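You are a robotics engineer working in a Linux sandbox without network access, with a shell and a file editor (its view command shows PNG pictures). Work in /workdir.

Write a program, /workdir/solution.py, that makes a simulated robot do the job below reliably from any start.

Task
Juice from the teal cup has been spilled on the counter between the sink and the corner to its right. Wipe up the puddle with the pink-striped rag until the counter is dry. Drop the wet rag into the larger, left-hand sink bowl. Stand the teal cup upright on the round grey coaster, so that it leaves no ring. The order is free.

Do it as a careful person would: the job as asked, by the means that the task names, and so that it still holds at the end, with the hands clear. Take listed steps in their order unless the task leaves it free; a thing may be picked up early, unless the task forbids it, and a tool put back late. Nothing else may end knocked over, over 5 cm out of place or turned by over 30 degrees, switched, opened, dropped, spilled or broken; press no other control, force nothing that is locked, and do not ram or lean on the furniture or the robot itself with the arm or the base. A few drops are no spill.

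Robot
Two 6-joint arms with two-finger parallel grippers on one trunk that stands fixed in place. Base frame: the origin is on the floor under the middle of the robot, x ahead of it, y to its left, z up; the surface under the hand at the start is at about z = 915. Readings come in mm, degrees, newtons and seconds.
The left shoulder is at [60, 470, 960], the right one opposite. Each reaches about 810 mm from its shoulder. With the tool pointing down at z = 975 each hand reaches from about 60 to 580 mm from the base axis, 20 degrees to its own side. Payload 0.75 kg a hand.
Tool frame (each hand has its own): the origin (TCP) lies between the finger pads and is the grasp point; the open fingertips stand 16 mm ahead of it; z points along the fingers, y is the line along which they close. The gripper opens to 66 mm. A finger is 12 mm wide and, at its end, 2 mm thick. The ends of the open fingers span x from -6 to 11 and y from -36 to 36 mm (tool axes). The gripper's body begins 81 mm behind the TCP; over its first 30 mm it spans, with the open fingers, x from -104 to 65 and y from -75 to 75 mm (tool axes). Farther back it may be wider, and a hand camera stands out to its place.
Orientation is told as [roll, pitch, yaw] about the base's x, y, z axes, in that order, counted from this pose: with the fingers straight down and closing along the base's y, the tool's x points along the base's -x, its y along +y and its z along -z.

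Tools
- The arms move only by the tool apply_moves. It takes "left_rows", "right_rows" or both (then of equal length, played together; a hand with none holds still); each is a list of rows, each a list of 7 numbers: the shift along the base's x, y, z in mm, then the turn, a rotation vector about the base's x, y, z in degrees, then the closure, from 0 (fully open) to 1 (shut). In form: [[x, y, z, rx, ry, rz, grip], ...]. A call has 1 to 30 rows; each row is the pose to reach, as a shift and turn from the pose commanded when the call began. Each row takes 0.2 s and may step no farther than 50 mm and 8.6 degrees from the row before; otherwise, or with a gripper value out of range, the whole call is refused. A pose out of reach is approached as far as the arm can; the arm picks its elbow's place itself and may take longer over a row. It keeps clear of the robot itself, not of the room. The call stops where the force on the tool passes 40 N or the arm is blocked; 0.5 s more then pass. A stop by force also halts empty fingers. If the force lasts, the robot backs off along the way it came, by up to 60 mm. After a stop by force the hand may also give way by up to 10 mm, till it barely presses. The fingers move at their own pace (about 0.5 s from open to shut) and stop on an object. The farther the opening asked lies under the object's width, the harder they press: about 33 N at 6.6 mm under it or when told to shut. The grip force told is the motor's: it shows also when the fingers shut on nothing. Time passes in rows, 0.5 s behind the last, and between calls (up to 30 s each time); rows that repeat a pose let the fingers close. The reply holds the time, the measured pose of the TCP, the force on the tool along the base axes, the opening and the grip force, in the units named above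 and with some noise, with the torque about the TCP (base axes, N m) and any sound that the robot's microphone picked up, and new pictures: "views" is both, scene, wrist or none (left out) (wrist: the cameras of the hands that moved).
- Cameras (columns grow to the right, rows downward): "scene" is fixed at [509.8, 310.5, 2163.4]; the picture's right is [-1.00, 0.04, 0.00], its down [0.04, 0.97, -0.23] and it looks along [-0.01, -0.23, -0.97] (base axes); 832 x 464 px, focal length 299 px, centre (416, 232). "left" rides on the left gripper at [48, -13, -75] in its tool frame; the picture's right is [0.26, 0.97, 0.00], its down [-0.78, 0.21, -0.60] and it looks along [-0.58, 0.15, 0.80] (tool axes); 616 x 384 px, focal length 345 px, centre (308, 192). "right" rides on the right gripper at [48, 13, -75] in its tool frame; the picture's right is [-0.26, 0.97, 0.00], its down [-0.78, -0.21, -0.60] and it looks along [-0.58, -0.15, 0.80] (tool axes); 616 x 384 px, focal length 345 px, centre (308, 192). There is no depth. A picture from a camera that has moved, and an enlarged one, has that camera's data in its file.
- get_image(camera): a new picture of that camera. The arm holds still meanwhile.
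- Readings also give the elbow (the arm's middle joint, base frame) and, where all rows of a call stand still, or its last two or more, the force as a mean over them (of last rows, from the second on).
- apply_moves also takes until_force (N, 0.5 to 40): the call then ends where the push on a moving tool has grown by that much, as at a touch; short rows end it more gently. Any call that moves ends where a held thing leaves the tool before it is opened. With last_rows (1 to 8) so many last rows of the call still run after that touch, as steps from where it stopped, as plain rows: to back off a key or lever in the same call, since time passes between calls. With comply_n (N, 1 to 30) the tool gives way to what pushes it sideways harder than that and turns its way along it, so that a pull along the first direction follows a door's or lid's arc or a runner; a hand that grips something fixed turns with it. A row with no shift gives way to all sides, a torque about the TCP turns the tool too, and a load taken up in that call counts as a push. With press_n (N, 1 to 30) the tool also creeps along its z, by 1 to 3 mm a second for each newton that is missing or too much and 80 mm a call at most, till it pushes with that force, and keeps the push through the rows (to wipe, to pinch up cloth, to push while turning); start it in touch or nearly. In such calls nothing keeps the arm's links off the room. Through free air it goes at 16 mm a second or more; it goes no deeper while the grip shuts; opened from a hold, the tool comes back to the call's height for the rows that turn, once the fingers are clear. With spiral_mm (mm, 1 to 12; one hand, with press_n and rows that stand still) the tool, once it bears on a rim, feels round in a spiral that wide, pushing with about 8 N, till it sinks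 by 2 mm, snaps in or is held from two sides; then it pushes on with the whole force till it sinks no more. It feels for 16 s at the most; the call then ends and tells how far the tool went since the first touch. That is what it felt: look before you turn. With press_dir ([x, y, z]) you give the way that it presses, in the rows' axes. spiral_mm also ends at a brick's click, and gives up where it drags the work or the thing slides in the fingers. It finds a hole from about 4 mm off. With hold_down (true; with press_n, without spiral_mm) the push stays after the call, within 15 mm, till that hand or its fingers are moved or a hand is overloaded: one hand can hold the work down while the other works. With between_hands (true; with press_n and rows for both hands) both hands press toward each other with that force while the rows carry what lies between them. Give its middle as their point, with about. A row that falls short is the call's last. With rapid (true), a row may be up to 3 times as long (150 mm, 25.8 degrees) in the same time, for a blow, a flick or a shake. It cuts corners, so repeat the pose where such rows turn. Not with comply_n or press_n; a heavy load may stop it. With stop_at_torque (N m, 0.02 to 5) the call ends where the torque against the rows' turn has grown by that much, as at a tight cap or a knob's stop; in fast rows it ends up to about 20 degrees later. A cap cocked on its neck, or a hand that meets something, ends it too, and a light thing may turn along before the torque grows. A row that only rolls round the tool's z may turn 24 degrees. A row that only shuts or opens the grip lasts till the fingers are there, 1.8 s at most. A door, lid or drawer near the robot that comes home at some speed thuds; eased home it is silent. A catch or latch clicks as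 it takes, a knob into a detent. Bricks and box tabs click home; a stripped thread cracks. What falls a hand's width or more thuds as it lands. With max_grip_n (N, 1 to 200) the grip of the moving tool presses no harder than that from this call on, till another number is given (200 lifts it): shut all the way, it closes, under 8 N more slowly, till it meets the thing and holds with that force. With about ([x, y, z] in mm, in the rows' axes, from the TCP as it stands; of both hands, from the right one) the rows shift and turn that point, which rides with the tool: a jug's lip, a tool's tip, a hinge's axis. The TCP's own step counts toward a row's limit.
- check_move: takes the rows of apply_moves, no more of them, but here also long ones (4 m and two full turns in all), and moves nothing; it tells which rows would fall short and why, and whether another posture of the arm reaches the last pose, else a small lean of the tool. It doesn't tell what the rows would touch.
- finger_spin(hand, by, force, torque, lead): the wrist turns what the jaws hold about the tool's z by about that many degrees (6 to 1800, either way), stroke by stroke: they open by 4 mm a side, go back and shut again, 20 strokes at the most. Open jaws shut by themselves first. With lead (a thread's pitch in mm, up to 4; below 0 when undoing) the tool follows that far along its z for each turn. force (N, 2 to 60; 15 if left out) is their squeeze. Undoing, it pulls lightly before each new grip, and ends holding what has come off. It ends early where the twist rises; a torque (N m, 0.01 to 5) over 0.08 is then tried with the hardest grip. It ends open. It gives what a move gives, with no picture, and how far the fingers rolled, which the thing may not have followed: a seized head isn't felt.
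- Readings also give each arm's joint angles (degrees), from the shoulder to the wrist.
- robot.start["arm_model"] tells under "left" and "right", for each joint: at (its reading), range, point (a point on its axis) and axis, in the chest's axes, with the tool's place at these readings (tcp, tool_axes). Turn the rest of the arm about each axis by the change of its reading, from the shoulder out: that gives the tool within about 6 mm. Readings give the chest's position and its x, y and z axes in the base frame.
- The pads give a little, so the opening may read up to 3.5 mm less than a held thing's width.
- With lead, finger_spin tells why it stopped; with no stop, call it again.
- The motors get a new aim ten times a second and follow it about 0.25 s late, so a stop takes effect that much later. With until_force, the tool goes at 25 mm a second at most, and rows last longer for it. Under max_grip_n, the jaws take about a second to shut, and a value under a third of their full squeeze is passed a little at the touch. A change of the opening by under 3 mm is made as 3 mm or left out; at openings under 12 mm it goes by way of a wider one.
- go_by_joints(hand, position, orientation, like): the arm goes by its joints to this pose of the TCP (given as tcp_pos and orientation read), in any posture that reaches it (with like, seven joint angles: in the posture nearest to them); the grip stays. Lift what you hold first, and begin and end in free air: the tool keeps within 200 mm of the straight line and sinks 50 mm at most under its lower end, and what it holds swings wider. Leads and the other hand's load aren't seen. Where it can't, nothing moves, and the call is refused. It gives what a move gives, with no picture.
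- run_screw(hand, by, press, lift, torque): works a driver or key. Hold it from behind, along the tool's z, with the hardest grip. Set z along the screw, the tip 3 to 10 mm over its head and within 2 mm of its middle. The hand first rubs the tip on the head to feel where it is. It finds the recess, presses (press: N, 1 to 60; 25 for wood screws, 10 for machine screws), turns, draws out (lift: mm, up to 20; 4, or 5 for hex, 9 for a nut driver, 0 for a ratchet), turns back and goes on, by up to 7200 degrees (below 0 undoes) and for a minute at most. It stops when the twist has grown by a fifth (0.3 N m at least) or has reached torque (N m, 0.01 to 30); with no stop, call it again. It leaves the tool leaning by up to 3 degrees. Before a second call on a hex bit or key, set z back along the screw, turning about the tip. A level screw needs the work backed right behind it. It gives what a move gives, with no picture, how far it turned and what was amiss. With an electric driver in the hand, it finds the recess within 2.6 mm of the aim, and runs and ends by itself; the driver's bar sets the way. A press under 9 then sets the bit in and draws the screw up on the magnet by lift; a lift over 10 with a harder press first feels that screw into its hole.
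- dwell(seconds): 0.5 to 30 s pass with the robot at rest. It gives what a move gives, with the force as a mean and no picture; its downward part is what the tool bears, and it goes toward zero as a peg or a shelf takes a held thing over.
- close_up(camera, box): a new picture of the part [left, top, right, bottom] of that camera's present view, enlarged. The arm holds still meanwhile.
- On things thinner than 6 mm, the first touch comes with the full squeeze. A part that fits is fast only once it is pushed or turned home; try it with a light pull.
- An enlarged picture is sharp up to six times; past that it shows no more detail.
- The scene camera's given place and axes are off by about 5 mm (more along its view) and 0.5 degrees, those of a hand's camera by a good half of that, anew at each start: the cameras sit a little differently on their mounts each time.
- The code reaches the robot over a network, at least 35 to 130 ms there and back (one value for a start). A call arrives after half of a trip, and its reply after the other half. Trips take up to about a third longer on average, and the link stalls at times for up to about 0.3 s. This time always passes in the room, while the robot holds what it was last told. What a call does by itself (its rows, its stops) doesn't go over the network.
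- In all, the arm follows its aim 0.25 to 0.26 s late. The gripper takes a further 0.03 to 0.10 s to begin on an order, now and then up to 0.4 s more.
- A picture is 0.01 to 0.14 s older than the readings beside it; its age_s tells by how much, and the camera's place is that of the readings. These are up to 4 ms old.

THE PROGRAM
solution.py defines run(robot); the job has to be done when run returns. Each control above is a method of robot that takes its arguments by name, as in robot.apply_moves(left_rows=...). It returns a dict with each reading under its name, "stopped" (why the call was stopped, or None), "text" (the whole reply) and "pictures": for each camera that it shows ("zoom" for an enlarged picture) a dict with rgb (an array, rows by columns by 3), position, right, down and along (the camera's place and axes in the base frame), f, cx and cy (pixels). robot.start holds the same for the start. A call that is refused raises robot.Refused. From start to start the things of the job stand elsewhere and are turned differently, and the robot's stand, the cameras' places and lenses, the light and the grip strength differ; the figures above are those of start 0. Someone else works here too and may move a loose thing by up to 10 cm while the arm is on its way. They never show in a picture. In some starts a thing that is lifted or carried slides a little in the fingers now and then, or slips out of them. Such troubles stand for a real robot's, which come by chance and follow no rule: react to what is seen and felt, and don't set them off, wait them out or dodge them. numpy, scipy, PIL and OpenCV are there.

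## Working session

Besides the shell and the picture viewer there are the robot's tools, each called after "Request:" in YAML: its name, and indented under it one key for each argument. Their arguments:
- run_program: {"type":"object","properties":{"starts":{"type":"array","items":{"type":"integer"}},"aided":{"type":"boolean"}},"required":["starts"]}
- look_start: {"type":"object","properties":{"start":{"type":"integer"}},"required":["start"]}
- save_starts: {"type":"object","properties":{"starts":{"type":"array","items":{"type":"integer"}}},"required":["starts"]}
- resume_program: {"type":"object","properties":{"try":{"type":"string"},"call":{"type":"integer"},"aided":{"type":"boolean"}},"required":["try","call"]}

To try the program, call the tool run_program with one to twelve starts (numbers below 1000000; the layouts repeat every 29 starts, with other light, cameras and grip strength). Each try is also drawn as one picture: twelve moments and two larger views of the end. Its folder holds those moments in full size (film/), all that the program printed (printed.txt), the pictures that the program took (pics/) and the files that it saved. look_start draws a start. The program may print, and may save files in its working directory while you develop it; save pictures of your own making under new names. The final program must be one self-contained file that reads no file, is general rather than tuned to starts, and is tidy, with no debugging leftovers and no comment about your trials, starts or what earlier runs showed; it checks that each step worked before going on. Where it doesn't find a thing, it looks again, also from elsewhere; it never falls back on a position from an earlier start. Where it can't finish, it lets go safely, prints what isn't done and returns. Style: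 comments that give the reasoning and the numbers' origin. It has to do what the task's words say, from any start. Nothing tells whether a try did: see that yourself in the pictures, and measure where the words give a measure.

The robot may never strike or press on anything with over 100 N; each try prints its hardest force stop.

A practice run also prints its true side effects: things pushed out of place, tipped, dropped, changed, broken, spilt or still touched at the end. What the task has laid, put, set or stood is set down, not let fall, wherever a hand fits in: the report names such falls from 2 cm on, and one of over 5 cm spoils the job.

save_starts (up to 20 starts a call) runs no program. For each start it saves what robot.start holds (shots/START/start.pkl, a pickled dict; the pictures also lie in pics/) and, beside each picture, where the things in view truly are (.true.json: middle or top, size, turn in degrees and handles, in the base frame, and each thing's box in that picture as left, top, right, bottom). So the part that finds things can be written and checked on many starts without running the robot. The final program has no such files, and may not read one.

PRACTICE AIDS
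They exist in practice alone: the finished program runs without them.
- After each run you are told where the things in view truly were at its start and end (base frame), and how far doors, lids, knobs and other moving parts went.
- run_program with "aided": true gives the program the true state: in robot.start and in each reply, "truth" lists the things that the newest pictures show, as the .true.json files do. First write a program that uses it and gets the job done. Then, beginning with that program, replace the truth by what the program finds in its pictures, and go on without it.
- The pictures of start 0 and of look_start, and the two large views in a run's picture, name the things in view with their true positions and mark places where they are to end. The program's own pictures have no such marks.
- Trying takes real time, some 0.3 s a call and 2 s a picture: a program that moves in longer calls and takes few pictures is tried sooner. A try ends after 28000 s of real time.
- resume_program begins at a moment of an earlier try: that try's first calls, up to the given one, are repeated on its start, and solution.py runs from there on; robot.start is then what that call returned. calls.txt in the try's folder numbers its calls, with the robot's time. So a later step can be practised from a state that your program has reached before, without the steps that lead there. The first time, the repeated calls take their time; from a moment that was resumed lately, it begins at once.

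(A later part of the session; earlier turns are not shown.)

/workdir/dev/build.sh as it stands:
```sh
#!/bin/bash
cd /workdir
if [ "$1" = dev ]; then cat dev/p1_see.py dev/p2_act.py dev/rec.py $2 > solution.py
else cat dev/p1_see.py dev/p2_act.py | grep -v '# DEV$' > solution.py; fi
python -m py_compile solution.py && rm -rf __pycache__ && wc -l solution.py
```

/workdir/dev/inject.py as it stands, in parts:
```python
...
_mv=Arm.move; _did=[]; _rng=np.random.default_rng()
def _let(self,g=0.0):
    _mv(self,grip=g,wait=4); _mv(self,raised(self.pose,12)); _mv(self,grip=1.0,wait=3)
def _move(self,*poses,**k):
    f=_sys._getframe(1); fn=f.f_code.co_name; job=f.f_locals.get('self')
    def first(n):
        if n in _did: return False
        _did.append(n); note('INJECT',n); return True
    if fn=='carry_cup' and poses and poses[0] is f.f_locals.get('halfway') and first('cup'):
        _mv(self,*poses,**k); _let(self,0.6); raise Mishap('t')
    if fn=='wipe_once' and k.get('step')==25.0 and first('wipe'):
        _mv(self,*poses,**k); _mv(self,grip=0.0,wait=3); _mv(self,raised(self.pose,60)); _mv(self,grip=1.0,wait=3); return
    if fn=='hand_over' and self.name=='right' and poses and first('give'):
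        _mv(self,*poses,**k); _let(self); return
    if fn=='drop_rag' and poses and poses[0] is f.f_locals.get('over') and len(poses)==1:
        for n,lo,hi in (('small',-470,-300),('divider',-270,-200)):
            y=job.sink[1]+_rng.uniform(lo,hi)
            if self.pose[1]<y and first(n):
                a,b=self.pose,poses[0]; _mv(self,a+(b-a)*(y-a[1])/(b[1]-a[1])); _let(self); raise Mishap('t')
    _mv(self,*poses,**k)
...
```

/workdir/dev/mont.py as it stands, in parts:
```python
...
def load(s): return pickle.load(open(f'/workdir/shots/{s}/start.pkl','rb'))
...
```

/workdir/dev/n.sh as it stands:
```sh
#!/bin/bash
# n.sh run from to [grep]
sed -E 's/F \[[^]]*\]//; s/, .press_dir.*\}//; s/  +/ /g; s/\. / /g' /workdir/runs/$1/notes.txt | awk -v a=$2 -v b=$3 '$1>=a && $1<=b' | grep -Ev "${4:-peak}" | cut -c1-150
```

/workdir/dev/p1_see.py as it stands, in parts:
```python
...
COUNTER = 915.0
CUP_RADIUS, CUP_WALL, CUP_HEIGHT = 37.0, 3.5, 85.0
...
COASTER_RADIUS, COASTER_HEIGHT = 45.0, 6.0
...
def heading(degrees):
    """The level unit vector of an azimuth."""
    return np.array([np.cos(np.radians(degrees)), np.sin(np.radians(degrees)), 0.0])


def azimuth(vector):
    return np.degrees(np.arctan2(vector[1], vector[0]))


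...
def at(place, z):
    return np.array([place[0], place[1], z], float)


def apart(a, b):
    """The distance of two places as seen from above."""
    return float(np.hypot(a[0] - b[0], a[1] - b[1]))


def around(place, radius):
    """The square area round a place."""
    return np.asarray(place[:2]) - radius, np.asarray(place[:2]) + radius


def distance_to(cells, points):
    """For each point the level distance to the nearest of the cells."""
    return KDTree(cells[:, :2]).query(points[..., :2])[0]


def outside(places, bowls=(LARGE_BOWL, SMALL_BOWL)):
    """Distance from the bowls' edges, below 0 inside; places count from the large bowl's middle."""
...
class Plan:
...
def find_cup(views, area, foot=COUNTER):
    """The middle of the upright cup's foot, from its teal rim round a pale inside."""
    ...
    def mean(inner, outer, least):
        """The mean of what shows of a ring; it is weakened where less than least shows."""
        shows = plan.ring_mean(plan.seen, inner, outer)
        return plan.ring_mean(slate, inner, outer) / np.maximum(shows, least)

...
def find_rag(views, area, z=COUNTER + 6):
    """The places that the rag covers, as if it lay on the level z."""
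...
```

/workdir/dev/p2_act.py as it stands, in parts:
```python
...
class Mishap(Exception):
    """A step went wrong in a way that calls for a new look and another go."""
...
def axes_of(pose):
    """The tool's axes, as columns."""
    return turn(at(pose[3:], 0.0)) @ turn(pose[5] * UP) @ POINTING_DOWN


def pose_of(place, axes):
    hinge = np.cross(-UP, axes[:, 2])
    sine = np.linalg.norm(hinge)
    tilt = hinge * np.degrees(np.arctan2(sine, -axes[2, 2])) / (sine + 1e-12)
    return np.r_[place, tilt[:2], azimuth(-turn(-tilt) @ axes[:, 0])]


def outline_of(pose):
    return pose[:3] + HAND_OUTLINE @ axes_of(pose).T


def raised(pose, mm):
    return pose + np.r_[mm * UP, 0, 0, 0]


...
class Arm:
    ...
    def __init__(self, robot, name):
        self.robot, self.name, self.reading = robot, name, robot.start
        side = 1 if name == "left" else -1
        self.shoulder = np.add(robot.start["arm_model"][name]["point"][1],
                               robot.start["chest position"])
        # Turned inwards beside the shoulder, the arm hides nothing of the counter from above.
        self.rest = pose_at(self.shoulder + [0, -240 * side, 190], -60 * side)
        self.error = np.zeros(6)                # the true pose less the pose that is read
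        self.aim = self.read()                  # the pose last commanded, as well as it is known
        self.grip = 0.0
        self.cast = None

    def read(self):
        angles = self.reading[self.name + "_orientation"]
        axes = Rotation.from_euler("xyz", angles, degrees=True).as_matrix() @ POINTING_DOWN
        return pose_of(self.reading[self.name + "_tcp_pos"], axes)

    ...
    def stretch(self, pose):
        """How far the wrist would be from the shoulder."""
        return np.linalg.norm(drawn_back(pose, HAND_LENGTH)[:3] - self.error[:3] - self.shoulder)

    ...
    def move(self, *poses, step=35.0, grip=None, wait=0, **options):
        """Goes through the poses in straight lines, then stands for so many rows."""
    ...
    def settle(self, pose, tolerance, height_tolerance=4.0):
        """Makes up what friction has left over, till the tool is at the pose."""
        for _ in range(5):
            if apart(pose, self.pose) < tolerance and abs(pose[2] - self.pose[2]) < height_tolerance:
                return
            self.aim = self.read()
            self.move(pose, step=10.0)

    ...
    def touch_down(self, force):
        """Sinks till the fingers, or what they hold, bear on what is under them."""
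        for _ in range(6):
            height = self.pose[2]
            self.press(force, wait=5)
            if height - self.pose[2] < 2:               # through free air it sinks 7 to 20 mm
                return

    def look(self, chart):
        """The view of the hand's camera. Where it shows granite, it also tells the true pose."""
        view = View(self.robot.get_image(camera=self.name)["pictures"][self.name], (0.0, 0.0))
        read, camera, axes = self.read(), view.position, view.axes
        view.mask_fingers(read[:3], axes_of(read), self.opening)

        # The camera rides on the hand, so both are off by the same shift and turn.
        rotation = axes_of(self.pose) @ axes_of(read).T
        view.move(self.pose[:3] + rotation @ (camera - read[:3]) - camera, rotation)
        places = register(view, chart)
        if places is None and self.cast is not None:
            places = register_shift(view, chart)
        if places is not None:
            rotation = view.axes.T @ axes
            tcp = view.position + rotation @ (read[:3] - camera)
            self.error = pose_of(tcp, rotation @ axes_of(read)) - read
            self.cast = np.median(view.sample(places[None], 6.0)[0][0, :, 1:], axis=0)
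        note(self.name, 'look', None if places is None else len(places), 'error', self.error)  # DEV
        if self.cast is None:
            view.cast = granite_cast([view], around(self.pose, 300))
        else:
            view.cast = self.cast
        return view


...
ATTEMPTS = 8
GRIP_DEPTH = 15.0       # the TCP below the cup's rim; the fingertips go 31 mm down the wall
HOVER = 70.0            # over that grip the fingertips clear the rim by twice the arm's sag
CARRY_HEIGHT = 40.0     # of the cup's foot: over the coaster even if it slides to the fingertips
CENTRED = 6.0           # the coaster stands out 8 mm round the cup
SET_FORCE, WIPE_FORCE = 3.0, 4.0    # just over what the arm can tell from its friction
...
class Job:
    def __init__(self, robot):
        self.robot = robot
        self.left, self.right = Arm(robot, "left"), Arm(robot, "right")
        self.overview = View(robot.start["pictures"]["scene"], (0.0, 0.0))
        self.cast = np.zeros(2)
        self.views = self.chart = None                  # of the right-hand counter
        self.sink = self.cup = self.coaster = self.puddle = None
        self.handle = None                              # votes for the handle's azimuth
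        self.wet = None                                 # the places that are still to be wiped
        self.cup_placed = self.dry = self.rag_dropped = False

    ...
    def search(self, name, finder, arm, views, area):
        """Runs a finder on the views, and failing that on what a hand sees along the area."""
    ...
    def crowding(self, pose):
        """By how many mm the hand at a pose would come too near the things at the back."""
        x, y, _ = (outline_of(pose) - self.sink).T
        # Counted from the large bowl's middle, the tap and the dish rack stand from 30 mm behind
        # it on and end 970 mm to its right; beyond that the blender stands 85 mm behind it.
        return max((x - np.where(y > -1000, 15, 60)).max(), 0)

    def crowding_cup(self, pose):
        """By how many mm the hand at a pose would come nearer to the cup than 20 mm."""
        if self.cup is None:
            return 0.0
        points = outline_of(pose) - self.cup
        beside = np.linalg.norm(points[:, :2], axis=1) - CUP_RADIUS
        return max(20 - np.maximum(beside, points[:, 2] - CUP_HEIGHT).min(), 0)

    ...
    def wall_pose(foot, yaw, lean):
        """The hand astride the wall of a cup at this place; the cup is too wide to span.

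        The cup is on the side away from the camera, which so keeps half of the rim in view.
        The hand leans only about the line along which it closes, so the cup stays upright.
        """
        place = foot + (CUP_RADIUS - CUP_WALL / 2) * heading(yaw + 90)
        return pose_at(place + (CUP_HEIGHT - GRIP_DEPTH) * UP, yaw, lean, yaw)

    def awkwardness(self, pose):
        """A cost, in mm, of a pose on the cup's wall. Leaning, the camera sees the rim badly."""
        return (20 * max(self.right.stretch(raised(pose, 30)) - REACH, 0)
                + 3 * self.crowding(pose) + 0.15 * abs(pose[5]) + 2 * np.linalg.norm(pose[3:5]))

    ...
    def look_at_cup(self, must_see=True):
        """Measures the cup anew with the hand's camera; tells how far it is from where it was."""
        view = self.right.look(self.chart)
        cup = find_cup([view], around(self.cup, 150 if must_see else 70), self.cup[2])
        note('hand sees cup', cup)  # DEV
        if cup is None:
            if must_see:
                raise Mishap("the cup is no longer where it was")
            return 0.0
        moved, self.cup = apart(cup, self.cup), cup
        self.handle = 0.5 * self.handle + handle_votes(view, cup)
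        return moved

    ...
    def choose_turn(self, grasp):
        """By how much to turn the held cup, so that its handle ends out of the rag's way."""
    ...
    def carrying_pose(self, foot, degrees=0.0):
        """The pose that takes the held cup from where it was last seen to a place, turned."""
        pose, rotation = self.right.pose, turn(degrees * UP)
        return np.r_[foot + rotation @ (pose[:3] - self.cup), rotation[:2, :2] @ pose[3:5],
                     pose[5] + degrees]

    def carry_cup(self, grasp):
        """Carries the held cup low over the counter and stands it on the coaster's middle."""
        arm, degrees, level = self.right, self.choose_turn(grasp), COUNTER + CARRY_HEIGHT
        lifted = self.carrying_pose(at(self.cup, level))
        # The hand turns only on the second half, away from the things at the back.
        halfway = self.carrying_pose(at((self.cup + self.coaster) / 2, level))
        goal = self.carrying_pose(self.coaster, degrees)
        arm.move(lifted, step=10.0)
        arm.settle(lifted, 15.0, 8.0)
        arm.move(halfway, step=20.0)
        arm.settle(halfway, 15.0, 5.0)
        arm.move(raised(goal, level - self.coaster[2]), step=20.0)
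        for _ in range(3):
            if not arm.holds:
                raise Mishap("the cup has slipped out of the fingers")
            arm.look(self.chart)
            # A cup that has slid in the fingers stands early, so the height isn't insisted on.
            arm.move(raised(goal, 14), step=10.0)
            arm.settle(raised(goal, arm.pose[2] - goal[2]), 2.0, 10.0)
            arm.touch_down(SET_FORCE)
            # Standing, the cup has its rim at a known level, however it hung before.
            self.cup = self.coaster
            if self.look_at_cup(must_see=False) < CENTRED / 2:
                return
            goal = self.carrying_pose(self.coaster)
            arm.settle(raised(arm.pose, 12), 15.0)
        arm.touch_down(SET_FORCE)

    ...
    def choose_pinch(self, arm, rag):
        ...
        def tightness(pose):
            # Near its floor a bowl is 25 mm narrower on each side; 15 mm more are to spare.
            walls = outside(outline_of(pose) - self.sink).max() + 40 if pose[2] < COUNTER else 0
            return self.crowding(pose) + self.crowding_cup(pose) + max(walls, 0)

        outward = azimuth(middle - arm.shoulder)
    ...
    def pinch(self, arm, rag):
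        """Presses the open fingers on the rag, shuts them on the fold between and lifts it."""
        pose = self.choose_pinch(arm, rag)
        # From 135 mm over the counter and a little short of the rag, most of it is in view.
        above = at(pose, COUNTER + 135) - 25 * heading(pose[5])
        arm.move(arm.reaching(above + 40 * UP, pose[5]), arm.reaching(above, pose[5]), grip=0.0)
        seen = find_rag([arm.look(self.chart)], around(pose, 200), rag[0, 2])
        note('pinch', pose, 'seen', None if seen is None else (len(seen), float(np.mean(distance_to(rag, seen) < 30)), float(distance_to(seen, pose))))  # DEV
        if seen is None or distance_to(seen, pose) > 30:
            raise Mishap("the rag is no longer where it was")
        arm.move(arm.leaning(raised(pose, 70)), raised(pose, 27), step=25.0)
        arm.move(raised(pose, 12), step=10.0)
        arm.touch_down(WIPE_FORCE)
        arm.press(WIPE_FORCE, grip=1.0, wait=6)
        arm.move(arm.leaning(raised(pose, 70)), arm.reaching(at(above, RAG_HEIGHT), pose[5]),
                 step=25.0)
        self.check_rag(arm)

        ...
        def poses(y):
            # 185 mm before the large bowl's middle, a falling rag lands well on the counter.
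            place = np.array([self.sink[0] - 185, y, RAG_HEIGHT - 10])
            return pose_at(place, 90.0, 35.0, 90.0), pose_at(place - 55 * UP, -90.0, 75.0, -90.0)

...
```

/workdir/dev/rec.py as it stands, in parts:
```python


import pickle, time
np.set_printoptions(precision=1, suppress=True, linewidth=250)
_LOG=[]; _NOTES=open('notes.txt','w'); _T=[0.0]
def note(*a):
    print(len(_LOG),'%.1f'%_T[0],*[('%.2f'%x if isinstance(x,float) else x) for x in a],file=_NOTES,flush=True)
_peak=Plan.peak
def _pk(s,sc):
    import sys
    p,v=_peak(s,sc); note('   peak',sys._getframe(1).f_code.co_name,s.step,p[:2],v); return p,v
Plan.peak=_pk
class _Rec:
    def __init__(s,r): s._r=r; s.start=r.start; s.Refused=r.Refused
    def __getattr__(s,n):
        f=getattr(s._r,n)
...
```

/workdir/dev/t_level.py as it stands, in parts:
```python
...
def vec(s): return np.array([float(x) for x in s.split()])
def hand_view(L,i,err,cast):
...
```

Request:
run_program:
  starts: [58,62,64,67,78]

```text
start 58: the program ran to its end; ended at 443 s after 337 calls; force stops 0; side effects: none; picture: runs/012_start58/film.png
truly, at the start (base frame, mm): pink rag middle [489.0, -141.0, 922.0], its own corners [[526.0, -26.0, 920.0], [613.0, -120.0, 918.0], [491.0, -276.0, 919.0], [357.0, -131.0, 919.0]], 86% lying open; sink middle [643.0, 534.0, 775.0], turned -90.0 degrees; teal coffee cup middle [592.0, -565.0, 958.0], turned 179.0 degrees; slate coaster middle [384.0, -520.0, 918.0], turned -56.0 degrees; frosted food box middle [760.0, -328.0, 1005.0], turned -90.0 degrees; dessert spoon middle [698.0, -34.0, 1008.0], turned 92.0 degrees; long red box lid middle [760.0, -284.0, 1005.0], turned -90.0 degrees; clean sign magnet middle [353.0, -155.0, 725.0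], turned -90.0 degrees; red box lid middle [755.0, -260.0, 991.0], turned -90.0 degrees; dessert spoon middle [712.0, -34.0, 1008.0], turned 93.0 degrees; tea towel middle [310.0, -354.0, 667.0], its own corners [[297.0, -166.0, 495.0], [303.0, -523.0, 489.0], [327.0, -539.0, 543.0], [323.0, -181.0, 536.0]], 6% lying open; dessert spoon middle [727.0, -34.0, 1008.0], turned 93.0 degrees
truly, at the end (base frame, mm): pink rag middle [541.0, 200.0, 731.0], its own corners [[573.0, 94.0, 729.0], [482.0, 261.0, 766.0], [485.0, 260.0, 727.0], [639.0, 262.0, 729.0]], 54% lying open; sink middle [643.0, 534.0, 775.0], turned -90.0 degrees; teal coffee cup middle [369.0, -518.0, 964.0], turned 172.0 degrees; slate coaster middle [385.0, -520.0, 918.0], turned -56.0 degrees
truly, parts that move: blender beater turns from 0 (shut) to 360 (open) degrees: 0 at the start, 0 to 0 on the way, 0 at the end; swivel spout turns from -49 (shut) to 21 (open) degrees: 0 at the start, 0 to 0 on the way, 0 at the end; filter tap lever turns from 0 (shut) to 50 (open) degrees: -0 at the start, -0 to -0 on the way, -0 at the end; tap lever turns from 0 (shut) to 48 (open) degrees: 0 at the start, 0 to 0 on the way, 0 at the end; disposer plate turns from 0 (shut) to 360 (open) degrees: 0 at the start, 0 to 0 on the way, 0 at the end; counter soap pump slides from 0 (shut) to 13 (open) mm: -0 at the start, -0 to -0 on the way, -0 at the end
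Once more: t.
Once more: the rag is not in the right hand.
Once more: the rag is not in the right hand.
Once more: t.
Once more: t.
Once more: the rag is no longer where it was.
Once more: the rag is no longer where it was.
Once more: the rag is no longer where it was.
Once more: the rag is no longer where it was.
Not done: the rag is not in the large bowl.

start 62: the program ran to its end; ended at 323 s after 236 calls; force stops 0; side effects: sponge blue was pushed out of place; picture: runs/012_start62/film.png
truly, at the start (base frame, mm): pink rag middle [439.0, -91.0, 922.0], its own corners [[476.0, 24.0, 920.0], [563.0, -70.0, 918.0], [441.0, -226.0, 919.0], [307.0, -81.0, 919.0]], 86% lying open; sink middle [593.0, 584.0, 775.0], turned -90.0 degrees; teal coffee cup middle [546.0, -557.0, 958.0], turned -59.0 degrees; slate coaster middle [374.0, -352.0, 918.0], turned 113.0 degrees; long red box lid middle [710.0, -234.0, 1005.0], turned -90.0 degrees; frosted food box middle [710.0, -278.0, 1005.0], turned -90.0 degrees; red beaker middle [686.0, -101.0, 968.0], turned -92.0 degrees; red box lid middle [705.0, -210.0, 991.0], turned -90.0 degrees
truly, at the end (base frame, mm): pink rag middle [538.0, 581.0, 697.0], its own corners [[428.0, 557.0, 695.0], [566.0, 537.0, 688.0], [602.0, 595.0, 682.0], [500.0, 533.0, 695.0]], 30% lying open; sink middle [593.0, 584.0, 775.0], turned -90.0 degrees; teal coffee cup middle [378.0, -365.0, 964.0], turned -91.0 degrees; slate coaster middle [374.0, -352.0, 918.0], turned 112.0 degrees
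truly, parts that move: blender beater turns from 0 (shut) to 360 (open) degrees: 0 at the start, 0 to 0 on the way, 0 at the end; counter soap pump slides from 0 (shut) to 13 (open) mm: -0 at the start, -0 to -0 on the way, -0 at the end; swivel spout turns from -49 (shut) to 21 (open) degrees: 0 at the start, 0 to 0 on the way, 0 at the end; filter tap lever turns from 0 (shut) to 50 (open) degrees: -0 at the start, -0 to -0 on the way, -0 at the end; disposer plate turns from 0 (shut) to 360 (open) degrees: 0 at the start, 0 to 0 on the way, 0 at the end; sink cabinet right door turns from 0 (shut) to 100 (open) degrees: 0 at the start, 0 to 0 on the way, 0 at the end
Once more: t.
Once more: the rag is not in the right hand.
Once more: the rag is not in the right hand.
Once more: t.
Once more: t.

start 64: the program ran to its end; ended at 247 s after 166 calls; force stops 0; side effects: none; picture: runs/012_start64/film.png
truly, at the start (base frame, mm): pink rag middle [439.0, -41.0, 922.0], its own corners [[476.0, 74.0, 920.0], [563.0, -19.0, 918.0], [442.0, -176.0, 919.0], [307.0, -30.0, 919.0]], 86% lying open; sink middle [593.0, 634.0, 775.0], turned -90.0 degrees; teal coffee cup middle [547.0, -515.0, 958.0], turned -3.0 degrees; slate coaster middle [410.0, -401.0, 918.0], turned -32.0 degrees; dessert spoon middle [648.0, 66.0, 1008.0], turned 92.0 degrees; dessert spoon middle [662.0, 66.0, 1008.0], turned 93.0 degrees; frosted food box middle [710.0, -228.0, 1005.0], turned -90.0 degrees; dessert spoon middle [677.0, 66.0, 1008.0], turned 93.0 degrees; long red box lid middle [710.0, -184.0, 1005.0], turned -90.0 degrees; red box lid middle [705.0, -160.0, 991.0], turned -90.0 degrees; red beaker middle [686.0, -51.0, 968.0], turned -92.0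 degrees; tea towel middle [260.0, -254.0, 667.0], its own corners [[247.0, -66.0, 495.0], [253.0, -423.0, 489.0], [277.0, -439.0, 543.0], [273.0, -81.0, 536.0]], 6% lying open; small steel bowl middle [722.0, -58.0, 1039.0], turned -67.0 degrees
truly, at the end (base frame, mm): pink rag middle [566.0, 254.0, 622.0], its own corners [[557.0, 225.0, 652.0], [575.0, 220.0, 673.0], [589.0, 219.0, 599.0], [589.0, 224.0, 611.0]], 21% lying open; sink middle [593.0, 634.0, 775.0], turned -90.0 degrees; teal coffee cup middle [427.0, -402.0, 964.0], turned -10.0 degrees; slate coaster middle [410.0, -401.0, 918.0], turned -32.0 degrees; dishwasher power button middle [303.0, -380.0, 853.0], slid to -0.0 (shut 0.0, open 3.0); dishwasher start button middle [303.0, -420.0, 853.0], slid to -0.0 (shut 0.0, open 3.0)
truly, parts that move: blender beater turns from 0 (shut) to 360 (open) degrees: 0 at the start, 0 to 0 on the way, 0 at the end; swivel spout turns from -49 (shut) to 21 (open) degrees: 0 at the start, 0 to 0 on the way, 0 at the end; disposer plate turns from 0 (shut) to 360 (open) degrees: 0 at the start, 0 to 0 on the way, 0 at the end; tap lever turns from 0 (shut) to 48 (open) degrees: 0 at the start, 0 to 0 on the way, 0 at the end; counter soap pump slides from 0 (shut) to 13 (open) mm: -0 at the start, -0 to -0 on the way, -0 at the end; filter tap lever turns from 0 (shut) to 50 (open) degrees: -0 at the start, -0 to -0 on the way, -0 at the end; dishwasher power button slides from 0 (shut) to 3 (open) mm: -0 at the start, -0 to -0 on the way, -0 at the end; dishwasher start button slides from 0 (shut) to 3 (open) mm: -0 at the start, -0 to -0 on the way, -0 at the end
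Once more: t.
Once more: the rag is not in the right hand.
Once more: the rag is not in the right hand.
Once more: t.
Once more: the rag is not in the left hand.
Given up: the rag was not found.
Not done: the rag is not in the large bowl.

start 67: the program ran to its end; ended at 259 s after 171 calls; force stops 0; side effects: cup teal tipped; cup teal was dropped, not set down; picture: runs/012_start67/film.png
truly, at the start (base frame, mm): pink rag middle [389.0, -41.0, 922.0], its own corners [[426.0, 74.0, 920.0], [513.0, -19.0, 918.0], [392.0, -176.0, 919.0], [257.0, -30.0, 919.0]], 86% lying open; sink middle [543.0, 634.0, 775.0], turned -90.0 degrees; teal coffee cup middle [475.0, -581.0, 958.0], turned -82.0 degrees; slate coaster middle [383.0, -403.0, 918.0], turned -56.0 degrees; blue sponge middle [500.0, 413.0, 889.0]; frosted food box middle [660.0, -228.0, 1005.0], turned -90.0 degrees; long red box lid middle [660.0, -184.0, 1005.0], turned -90.0 degrees; red box lid middle [655.0, -160.0, 991.0], turned -90.0 degrees; swivel spout middle [746.0, 512.0, 1137.0], turned to 0.0 degrees (shut -49.0, open 21.0); red beaker middle [636.0, -51.0, 968.0], turned -92.0 degrees; small steel bowl middle [672.0, -58.0, 1039.0], turned -67.0 degrees; note card middle [796.0, 436.0, 1066.0], turned -82.0 degrees; white dish rack middle [700.0, -100.0, 978.0], turned -90.0 degrees; dessert spoon middle [598.0, 66.0, 1008.0], turned 92.0 degrees; blender jug middle [706.0, -432.0, 1030.0], turned -98.0 degrees; dessert spoon middle [612.0, 66.0, 1008.0], turned 93.0 degrees
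truly, at the end (base frame, mm): pink rag middle [424.0, 305.0, 737.0], its own corners [[412.0, 298.0, 726.0], [338.0, 249.0, 752.0], [408.0, 261.0, 732.0], [425.0, 288.0, 725.0]], 35% lying open; sink middle [543.0, 634.0, 775.0], turned -90.0 degrees; teal coffee cup middle [520.0, -511.0, 952.0], turned -100.0 degrees; slate coaster middle [383.0, -403.0, 918.0], turned -56.0 degrees; dishwasher power button middle [253.0, -380.0, 853.0], slid to -0.0 (shut 0.0, open 3.0)
truly, parts that move: swivel spout turns from -49 (shut) to 21 (open) degrees: 0 at the start, 0 to 0 on the way, 0 at the end; blender beater turns from 0 (shut) to 360 (open) degrees: 0 at the start, 0 to 0 on the way, 0 at the end; counter soap pump slides from 0 (shut) to 13 (open) mm: -0 at the start, -0 to -0 on the way, -0 at the end; filter tap lever turns from 0 (shut) to 50 (open) degrees: -0 at the start, -0 to -0 on the way, -0 at the end; disposer plate turns from 0 (shut) to 360 (open) degrees: 0 at the start, 0 to 0 on the way, 0 at the end; tap lever turns from 0 (shut) to 48 (open) degrees: 0 at the start, 0 to 0 on the way, 0 at the end; dishwasher power button slides from 0 (shut) to 3 (open) mm: -0 at the start, -0 to -0 on the way, -0 at the end
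Once more: t.
Given up: the upright cup was not found.
Once more: the rag is not in the right hand.
Once more: the rag is not in the right hand.
Once more: t.
Once more: t.
Once more: the rag is no longer where it was.
Once more: the rag is no longer where it was.
Once more: the rag is no longer where it was.
Once more: the rag is no longer where it was.
Given up: the upright cup was not found.
Not done: the rag is not in the large bowl.
Not done: the cup is not on the middle of the coaster.

start 78: the program ran to its end; ended at 213 s after 146 calls; force stops 0; side effects: cup teal tipped; picture: runs/012_start78/film.png
truly, at the start (base frame, mm): pink rag middle [389.0, -41.0, 922.0], its own corners [[426.0, 74.0, 920.0], [513.0, -19.0, 918.0], [392.0, -176.0, 919.0], [257.0, -30.0, 919.0]], 86% lying open; sink middle [543.0, 634.0, 775.0], turned -90.0 degrees; teal coffee cup middle [509.0, -482.0, 958.0], turned -92.0 degrees; slate coaster middle [343.0, -395.0, 918.0], turned 100.0 degrees; blue sponge middle [500.0, 413.0, 889.0]; swivel spout middle [746.0, 512.0, 1137.0], turned to 0.0 degrees (shut -49.0, open 21.0); long red box lid middle [660.0, -184.0, 1005.0], turned -90.0 degrees; red box lid middle [655.0, -160.0, 991.0], turned -90.0 degrees; frosted food box middle [660.0, -228.0, 1005.0], turned -90.0 degrees; red beaker middle [636.0, -51.0, 968.0], turned -92.0 degrees; note card middle [796.0, 436.0, 1066.0], turned -82.0 degrees; small steel bowl middle [672.0, -58.0, 1039.0], turned -67.0 degrees; dessert spoon middle [598.0, 66.0, 1008.0], turned 92.0 degrees; dessert spoon middle [612.0, 66.0, 1008.0], turned 93.0 degrees; fork middle [588.0, 848.0, 1026.0], turned -90.0 degrees; tap lever middle [815.0, 429.0,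 1005.0], turned to 0.0 degrees (shut 0.0, open 48.0)
truly, at the end (base frame, mm): pink rag middle [433.0, 318.0, 737.0], its own corners [[392.0, 381.0, 746.0], [397.0, 334.0, 727.0], [410.0, 341.0, 748.0], [444.0, 211.0, 726.0]], 39% lying open; sink middle [543.0, 634.0, 775.0], turned -90.0 degrees; teal coffee cup middle [488.0, -519.0, 944.0], turned -142.0 degrees; slate coaster middle [343.0, -395.0, 918.0], turned 100.0 degrees; dishwasher power button middle [253.0, -380.0, 853.0], slid to -0.0 (shut 0.0, open 3.0)
truly, parts that move: swivel spout turns from -49 (shut) to 21 (open) degrees: 0 at the start, 0 to 0 on the way, 0 at the end; tap lever turns from 0 (shut) to 48 (open) degrees: 0 at the start, 0 to 0 on the way, 0 at the end; blender beater turns from 0 (shut) to 360 (open) degrees: 0 at the start, 0 to 0 on the way, 0 at the end; counter soap pump slides from 0 (shut) to 13 (open) mm: -0 at the start, -0 to -0 on the way, -0 at the end; filter tap lever turns from 0 (shut) to 50 (open) degrees: -0 at the start, -0 to -0 on the way, -0 at the end; hand soap pump slides from 0 (shut) to 12 (open) mm: -0 at the start, -0 to -0 on the way, -0 at the end; disposer plate turns from 0 (shut) to 360 (open) degrees: 0 at the start, 0 to 0 on the way, 0 at the end; dishwasher power button slides from 0 (shut) to 3 (open) mm: -0 at the start, -0 to -0 on the way, -0 at the end
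Once more: t.
Given up: the upright cup was not found.
Once more: the rag is not in the right hand.
Once more: the rag is not in the right hand.
Once more: t.
Once more: t.
Given up: the rag lies where no hand fits.
Given up: the upright cup was not found.
Not done: the rag is not in the large bowl.
Not done: the cup is not on the middle of the coaster.
```

```bash
cd /workdir
for s in 67 78 62; do i=$(grep "INJECT cup" runs/012_start$s/notes.txt | cut -d' ' -f1); dev/n.sh 012_start$s $((i-1)) $((i+7)) | cut -c1-118; echo; done; for r in 011_start40; do grep -E " (right|left) [0-9]+ goal" runs/$r/notes.txt | awk '$1>66' | sed -E 's/.*open ([0-9.]+).*/\1/' | tr '\n' ' '; done
```

```text
25 24.1 right 5 goal [ 475.4 -545.3 1025.4 -0.6 -1 -0.2] at [ 472 -544.8 1010.2 -0.4 1 -0.2] open 5.60 
26 25.1 right 2 goal [ 475.4 -545.3 1025.4 -0.6 -1 -0.2] at [ 478 -545.1 1021.6 -0.4 -0.6 -0.3] open 5.60 
26 25.1 INJECT cup
27 26.7 right 5 goal [ 432.7 -464.8 1025.4 -0.6 -1 -0.2] at [ 435.3 -463.9 1031.4 -0.9 -1.6 -0.5] open 5.60 
28 28.4 right 4 goal [ 434 -464.3 1028.4 -0.8 -1.3 -0.4] at [ 434.6 -463.4 1034.8 -0.9 -2.3 -0.5] open 26.60 
29 29.2 right 1 goal [ 434.6 -463.4 1046.8 -0.9 -2.3 -0.5] at [ 431.9 -463.7 1044.6 -1.3 -2.2 -0.5] open 26.60 
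30 30.6 right 3 goal [ 433.3 -463.5 1045.7 -1.1 -2.2 -0.5] at [ 432 -464 1046.5 -1.3 -2.2 -0.5] open 0.00 
31 32.0 right 3 goal [ 432.7 -463.7 1046.1 -1.2 -2.2 -0.5] at [ 432.2 -464 1046.8 -1.3 -2.3 -0.5] open 32.90 
32 32.8 right 1 goal [ 432.2 -464 1057 -1.3 -2.3 -0.5] at [ 432.6 -463.7 1056.2 -1.3 -2.4 -0.5] open 32.90 
33 36.0 right 13 goal [ 60 -229.9 1150 0 0 60 ] at [ 60.3 -233.7 1163.8 1.6 -0.9 60 ] open 66.10 

19 18.9 right 4 goal [ 477.1 -444.9 1023.5 -0.1 -0.2 40.3] at [ 476.4 -444.7 1012.1 -0.1 1 40.5] open 3.50 
20 19.9 right 2 goal [ 477.1 -444.9 1023.5 -0.1 -0.2 40.3] at [ 478.6 -444.3 1019.9 -0.2 0.5 40.5] open 3.50 
20 19.9 INJECT cup
21 21.4 right 5 goal [ 397.3 -407.2 1023.5 -0.1 -0.2 40.3] at [ 400.2 -407.9 1029 -0.3 -0.4 40.4] open 3.50 
22 23.0 right 4 goal [ 398.7 -407.5 1026.2 -0.2 -0.3 40.3] at [ 399.2 -407.5 1031.8 -0.3 -1 40.4] open 26.40 
23 23.8 right 1 goal [ 399.2 -407.5 1043.8 -0.3 -1 40.4] at [ 397.9 -407.1 1041.5 -0.4 -0.6 40.4] open 26.40 
24 25.1 right 3 goal [ 398.5 -407.3 1042.6 -0.3 -0.8 40.4] at [ 398 -407.3 1043 -0.5 -0.8 40.5] open 0.00 
25 26.5 right 3 goal [ 398.2 -407.3 1042.8 -0.4 -0.8 40.4] at [ 398 -406.9 1043 -0.4 -0.8 40.4] open 33.10 
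26 27.3 right 1 goal [ 398 -406.9 1057 -0.4 -0.8 40.4] at [ 398.8 -406.9 1056 -0.4 -0.9 40.5] open 33.10 
27 30.2 right 12 goal [ 60.1 -229.9 1149.9 0 0 60 ] at [ 60.4 -231.5 1161.6 0.8 -2.2 59.8] open 66.10 

20 20.4 right look None error [ 1.5 -1.8 -0.5 4.1 -1.1 -1.3]
20 20.4 hand sees cup [ 528.5 -542 915 ]
21 22.1 right 4 goal [ 535.9 -507.9 1022.7 -0 -0.1 0 ] at [ 535.7 -507.5 1018 -0 0.3 0 ] open 3.40 
21 22.1 INJECT cup
22 24.1 right 7 goal [ 458.6 -412.4 1022.7 -0 -0.1 0 ] at [ 460.4 -413.5 1029 -0.4 -0.2 0.1] open 9.90 
23 25.6 right 4 goal [ 459.5 -413 1025.8 -0.2 -0.1 0.1] at [ 459.2 -412.8 1031.9 -0.6 -0.8 0 ] open 26.00 
24 26.4 right 1 goal [ 459.2 -412.8 1043.9 -0.6 -0.8 0 ] at [ 458.2 -413.3 1041.3 -0.9 -0.5 0 ] open 26.00 
25 27.8 right 3 goal [ 458.7 -413.1 1042.6 -0.8 -0.6 0 ] at [ 458.2 -413.3 1042.2 -1 -0.6 0 ] open 0.00 
26 29.2 right 3 goal [ 458.4 -413.2 1042.4 -0.9 -0.6 0 ] at [ 458 -413.2 1042.9 -1 -0.7 0 ] open 33.00 
27 30.0 right 1 goal [ 458 -413.2 1057 -1 -0.7 0 ] at [ 458.3 -413.1 1055.4 -0.9 -0.8 -0.2] open 33.00 
28 33.2 right 13 goal [ 59.9 -229.9 1150 0 0 60 ] at [ 61.2 -230.8 1165.2 1.7 -1 59.6] open 66.00 

65.80 65.80 65.80 65.80 65.50 65.50 5.30 4.80 4.80 4.80 4.80 4.80 5.10 5.10 5.10 4.80 4.80 4.80 4.80 4.80 66.00 66.00 8.30 65.80 65.80 8.10 8.10 8.10 66.00 66.00 66.00 65.80 
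```

```bash
cd /workdir && for s in 58 62 64 67 78; do echo "== $s"; i=$(grep "INJECT small" runs/012_start$s/notes.txt | cut -d' ' -f1); grep "found sink" runs/012_start$s/notes.txt | cut -c1-40; dev/n.sh 012_start$s $i 999 'peak|right|goal.*open (65|66)\.[0-9]+ $' | grep -E "rag|pinch|INJECT|press" | sed -E 's/goal \[[^]]*\]//' | cut -c1-100 | head -14; done
```

```text
== 58
6 8.5 found sink [632. 524. 915.] 1
285 355.4 INJECT small
295 369.3 rag [578.2 116.8 731 ] 1579
297 374.9 pinch [574 128 747 -8.3 -12.5 55.7] seen (2092, 0.9894837476099426, 0.0)
300 380.4 left 5  at [571.2 129 746.3 -7.9 -12.5 55.8] open 66.00 {'press_n': 4.0 
301 382.0 left 5  at [574.6 126.9 745.7 -8.4 -13.3 55.9] open 66.00 {'press_n': 4.0 
302 388.5 left 6  at [575.1 126.9 737.6 -8.4 -13.1 55.8] open 7.30 {'press_n': 4.0 
303 392.3 INJECT divider
311 402.6 rag [554.7 209 731 ] 3868
313 407.0 pinch [558 156 747 -3.2 -5.1 -72.8] seen None
317 412.2 rag [555.3 209.7 731 ] 3791
319 416.6 pinch [556 156 747 -4.8 -7.6 -72.7] seen None
323 421.8 rag [553.1 207.6 731 ] 3968
325 426.3 pinch [556 156 747 -4.8 -7.6 -73 ] seen None
330 432.5 rag [552.2 207.6 731 ] 4042
== 62
6 8.0 found sink [588. 584. 915.] 1
190 243.7 INJECT small
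199 256.4 rag [519.7 134.8 731 ] 2180
201 260.5 pinch [502 180 747 0 -0 8.9] seen (1062, 1.0, 0.0)
204 266.4 left 5  at [499.7 181.2 745.6 0.2 -0.2 8.8] open 65.80 {'press_n': 4.0 
205 267.9 left 5  at [501.2 180.3 741.3 -0.1 -0.5 8.7] open 65.60 {'press_n': 4.0 
206 269.5 left 5  at [501.2 180.3 741.3 -0.1 -0.5 8.7] open 65.60 {'press_n': 4.0 
207 276.1 left 6  at [501.5 180.4 741 -0 -0.5 8.9] open 6.40 {'press_n': 4.0 
208 279.9 INJECT divider
216 290.9 rag [477.9 256.2 731 ] 2450
218 295.0 pinch [498 218 747 0 -0 -72.1] seen (504, 1.0, 0.0)
221 300.9 left 5  at [496.5 218.6 756.5 -0.5 0.1 -72.2] open 65.90 {'press_n': 4.0 
222 302.4 left 5  at [497.1 218.4 755.1 -0.6 -0 -72.2] open 65.90 {'press_n': 4.0 
223 305.6 left 6  at [497.5 218.1 743.2 -0.6 -0.2 -72.2] open 5.10 {'press_n': 4.0 
233 322.4 rag [522.9 580.4 691 ] 2224
== 64
5 7.3 found sink [584. 624. 915.] 1
125 182.0 INJECT small
134 195.1 rag [549.5 246.6 731 ] 425
136 199.5 pinch [530 258 747 0 -0 -69.5] seen (564, 1.0, 0.0)
139 205.4 left 5  at [527.7 259.5 745.4 -0.3 0.3 -69.3] open 66.00 {'press_n': 4.0 
140 207.0 left 5  at [527.2 259.8 731.6 -0.2 0.3 -69.3] open 66.00 {'press_n': 4.0 
141 208.6 left 5  at [527.3 259.8 731.5 -0.2 0.3 -69.3] open 66.00 {'press_n': 4.0 
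142 210.8 left 6  at [527.2 257.2 728.9 -0.2 -0 -69.6] open 0.00 {'press_n': 4.0 
== 67
5 6.0 found sink [540. 616. 915.] 1
111 163.7 INJECT small
120 176.6 rag [436.3 204.2 731 ] 2797
122 181.3 pinch [456 226 747 0 -0 54.8] seen (1568, 1.0, 0.0)
125 187.1 left 5  at [455.6 226.6 748.3 0.2 -0.5 55 ] open 66.10 {'press_n': 4.0 
126 188.7 left 5  at [456.5 226.3 743.8 -0 -0.7 55.1] open 66.10 {'press_n': 4.0 
127 190.4 left 5  at [456.5 226.3 743.8 -0 -0.7 55.1] open 66.10 {'press_n': 4.0 
128 193.4 left 6  at [455.8 227 742.1 0.1 -0.6 55.1] open 8.40 {'press_n': 4.0 
129 197.0 INJECT divider
137 207.5 rag [425.8 299.8 731 ] 2232
139 211.4 pinch [444 256 747 0 -0 -70.] seen None
143 216.3 rag [425.8 299.9 731 ] 2242
145 220.4 pinch [472 254 747 0 -0 -70.] seen None
149 225.5 rag [426 300.1 731 ] 2231
151 229.6 pinch [468 254 747 0 -0 -69.9] seen None
== 78
5 5.6 found sink [532. 624. 915.] 1
107 156.8 INJECT small
116 168.8 rag [412.3 258.7 731 ] 808
118 172.6 pinch [438 264 747 0 -0 -76.] seen (1217, 0.7009038619556286, 2.0)
121 178.3 left 5  at [435.6 264.7 747.9 -0.1 0.4 -76 ] open 65.80 {'press_n': 4.0 
122 179.9 left 5  at [435.7 264.5 739.6 -0.2 0.3 -76 ] open 66.10 {'press_n': 4.0 
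123 181.5 left 5  at [435.7 264.5 739.3 -0.2 0.3 -76 ] open 66.10 {'press_n': 4.0 
124 184.2 left 6  at [437.2 263.1 738.3 -0.4 -0.1 -76.3] open 9.90 {'press_n': 4.0 
125 188.0 INJECT divider
133 197.7 rag [431.7 342.7 731 ] 1528
```

```bash
cd /workdir && cat > dev/t_slide.py <<'E'
from t_level import *
o=[];z=[]
for d in sorted(glob.glob('/workdir/runs/01[012]_start*')):
    L=pickle.load(open(d+'/log.pkl','rb')); T=open(d+'/notes.txt').read().split('\n'); cast=None; held=None; pinch=False; ez=0
    for n,l in enumerate(T):
        m=re.search(r'^(\d+) \S+ right look (\w+) error \[(.*?)\]',l)
        if m:
            i,err=int(m.group(1)),vec(m.group(3)); ez=err[2]
            if cast is None: cast=hand_view(L,i,err,None)[0].cast
            op=[L[j][2] for j in range(i) if 'right_opening' in L[j][2]][-1]['right_opening']
            if op>12: held=None; continue
            v,pose=hand_view(L,i,err,cast)
            if held is None:
                s=[x for x in T[n+1:n+5] if 'hand sees cup' in x]; s=re.search(r'\[(.*?)\]',s[0]) if s else None
                held=axes_of(pose).T@(vec(s.group(1))-pose[:3]) if s else False
            elif held is not False and held is not True:
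                e=pose[:3]+axes_of(pose)@held; c=find_cup([v],around(e,70),e[2]); o.append(f"{d[-2:]}:{'-' if c is None else round(apart(c,e),1)}"); held=True
        if ' pinch ' in l and not pinch:
            pinch=True; s=[x for x in T[n:n+9] if 'press_n' in x and 'open 6' in x[:-20]]
            if s: p=vec(re.search(r' at \[(.*?)\]',s[-1]).group(1)); z.append((round(p[2]),round(p[2]-ez)))
print(' '.join(o)); print(z)
E
cd dev; python t_slide.py | sed 's/np.float64//g'
```

```text
t0:5.6 t0:0.0 t0:0.5 t0:7.1 t2:1.4 24:3.0 t7:1.5 29:0.7 29:0.5 31:3.2 31:0.0 33:- 33:1.1 33:6.0 33:1.1 33:4.6 40:- 40:1.1 42:2.8 42:0.7 42:0.7 43:2.5 44:2.5 47:1.6 47:0.7 52:2.2 53:1.5 54:3.0 55:3.2 55:0.0 58:0.7 58:0.5 58:0.7 58:0.5 62:- 62:0.5 62:0.5 64:0.5
[(930, 941), (935, 932), (932, 934), (934, 934), (933, 934), (935, 932), (930, 933), (932, 934), (939, 934), (934, 933), (933, 934), (929, 934), (928, 932), (932, 933), (930, 933), (934, 933), (931, 932), (939, 935), (930, 934), (930, 936)]
```

```bash
cd /workdir && python - <<'E'
p='dev/p2_act.py'; s=open(p).read()
def rep(a,b):
    global s
    assert s.count(a)==1,(s.count(a),a); s=s.replace(a,b)
rep('''        self.aim = self.read()                  # the pose last commanded''','''        self.camera_lift = 0.0                  # how much higher the camera seems than it is read
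        self.aim = self.read()                  # the pose last commanded''')
rep('''        view.move(self.pose[:3] + rotation @ (camera - read[:3]) - camera, rotation)
''','''        view.move(raised(self.pose, self.camera_lift)[:3] + rotation @ (camera - read[:3]) - camera,
                  rotation)
''')
rep('''            self.error = pose_of(tcp, rotation @ axes_of(read)) - read
''','''            self.error = pose_of(tcp, rotation @ axes_of(read)) - read
            # The hand's height is read within 2 mm; the camera's mount may be off by 10 mm.
            self.camera_lift, self.error[2] = self.error[2], 0.0
''')
rep("'error', self.error)  # DEV","'error', raised(self.error, self.camera_lift))  # DEV")
rep('''GRIP_DEPTH = 15.0       # the TCP below the cup's rim; the fingertips go 31 mm down the wall
HOVER = 70.0            # over that grip the fingertips clear the rim by twice the arm's sag
CARRY_HEIGHT = 40.0     # of the cup's foot: over the coaster even if it slides to the fingertips
''','''GRIP_DEPTH = 18.0       # the TCP below the cup's rim; the fingertips go 34 mm down the wall
HOVER = 70.0            # over that grip the fingertips clear the rim by twice the arm's sag
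# The cup's foot over the coaster's top: twice the arm's friction, yet so low that a slipping
# cup lands while the fingers are still in it and keep it from tipping.
CARRY_HEIGHT = 14.0
''')
rep('''        self.handle = None                              # votes for the handle's azimuth
''','''        self.handle = None                              # votes for the handle's azimuth
        self.rim_seen = False                           # in the right hand's last look at the cup
''')
rep('''        # Counted from the large bowl's middle, the tap and the dish rack stand from 30 mm behind
        # it on and end 970 mm to its right; beyond that the blender stands 85 mm behind it.
        return max((x - np.where(y > -1000, 15, 60)).max(), 0)
''','''        # From the large bowl's middle to the right: the tap, the small bowl's free back half, the
        # dish rack (30 mm behind that middle) and the blender (85 mm); 15 mm or more are to spare.
        limit = np.select([y > -300, y > -520, y > -1000], [15, 120, 15], 60)
        return max((x - limit).max(), 0)
''')
rep('''        place = foot + (CUP_RADIUS - CUP_WALL / 2) * heading(yaw + 90)
        return''','''        # The middle of the pads is 2.5 mm off the TCP.
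        place = foot + (CUP_RADIUS - CUP_WALL / 2) * heading(yaw + 90) + 2.5 * heading(yaw)
        return''')
rep("self.right.stretch(raised(pose, 30))","self.right.stretch(raised(pose, 25))")
rep('''        note('hand sees cup', cup)  # DEV
''','''        self.rim_seen = cup is not None
        note('hand sees cup', cup)  # DEV
''')
a=s.index('    def carry_cup(self'); b=s.index('            # Standing, the cup has its rim')
s=s[:a]+'''    def carry_cup(self, grasp):
        """Carries the held cup low over the counter and stands it on the coaster's middle."""
        arm, level = self.right, COUNTER + COASTER_HEIGHT + CARRY_HEIGHT
        hang, stations = self.cup - arm.pose[:3], [self.cup]
        if apart(self.cup, self.coaster) > 120:
            stations.append(self.coaster + 100 * heading(azimuth(self.cup - self.coaster)))
        for pose in [self.carrying_pose(at(station, level)) for station in stations]:
            arm.move(pose, step=15.0)
            arm.settle(pose, 15.0)

        # A cup that hangs lower would shove the coaster, so it is checked just short of it.
        # Held fast, the rim is seen within 3 mm of its place in the hand.
        self.cup = arm.pose[:3] + hang
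        self.look_at_cup(must_see=self.rim_seen)
        note('slide', apart(self.cup - arm.pose[:3], hang))  # DEV
        if apart(self.cup - arm.pose[:3], hang) > 4.5:
            raise Mishap("the cup has slid in the fingers")

        goal = self.carrying_pose(self.coaster, self.choose_turn(grasp))
        arm.move(raised(goal, CARRY_HEIGHT), step=20.0)
        for _ in range(3):
            if not arm.holds:
                raise Mishap("the cup has slipped out of the fingers")
            arm.look(self.chart)
            arm.settle(raised(goal, arm.pose[2] - goal[2]), 2.0, 10.0)      # sideways only
            arm.touch_down(SET_FORCE)
'''+s[b:]
rep('''            # Near its floor a bowl is 25 mm narrower on each side; 15 mm more are to spare.
            walls = outside(outline_of(pose) - self.sink).max() + 40 if pose[2] < COUNTER else 0
            return self.crowding(pose) + self.crowding_cup(pose) + max(walls, 0)
''','''            # A bowl narrows by 1 mm in 8 towards its floor; 15 mm are to spare.
            points = outline_of(pose) - self.sink
            walls = (outside(points) - points[:, 2] / 8 + 15)[points[:, 2] < 0]
            return self.crowding(pose) + self.crowding_cup(pose) + walls.max(initial=0)
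''')
rep('''        seen = find_rag([arm.look(self.chart)], around(pose, 200), rag[0, 2])
        note('pinch', pose, 'seen', None if seen is None else (len(seen), float(np.mean(distance_to(rag, seen) < 30)), float(distance_to(seen, pose))))  # DEV
        if seen is None or distance_to(seen, pose) > 30:
            raise Mishap("the rag is no longer where it was")
''','''        note('pinch', pose)  # DEV
        if pose[2] > COUNTER:
            seen = find_rag([arm.look(self.chart)], around(pose, 200))
            if seen is None or distance_to(seen, pose) > 30:
                raise Mishap("the rag is no longer where it was")
''')
open(p,'w').write(s)
p='dev/inject.py'; s=open(p).read()
rep("poses[0] is f.f_locals.get('halfway') and first('cup'):\n        _mv(self,*poses,**k); _let(self,0.6); raise Mishap('t')",
    "k.get('step')==15.0 and apart(self.pose,poses[0])>25 and first('cup'):\n        _mv(self,(self.pose+poses[0])/2,**k); _mv(self,grip=0.7,wait=2); _mv(self,*poses,grip=1.0,**k); return")
rep("    if fn=='wipe_once' and","    if 0 and fn=='wipe_once' and")
rep("    if fn=='hand_over' and","    if 0 and fn=='hand_over' and")
rep("for n,lo,hi in (('small',-470,-300),('divider',-270,-200)):","for n,lo,hi in (('small',-480,-220),):")
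open(p,'w').write(s)
E
dev/build.sh dev dev/inject.py
```

```text
1202 solution.py
```

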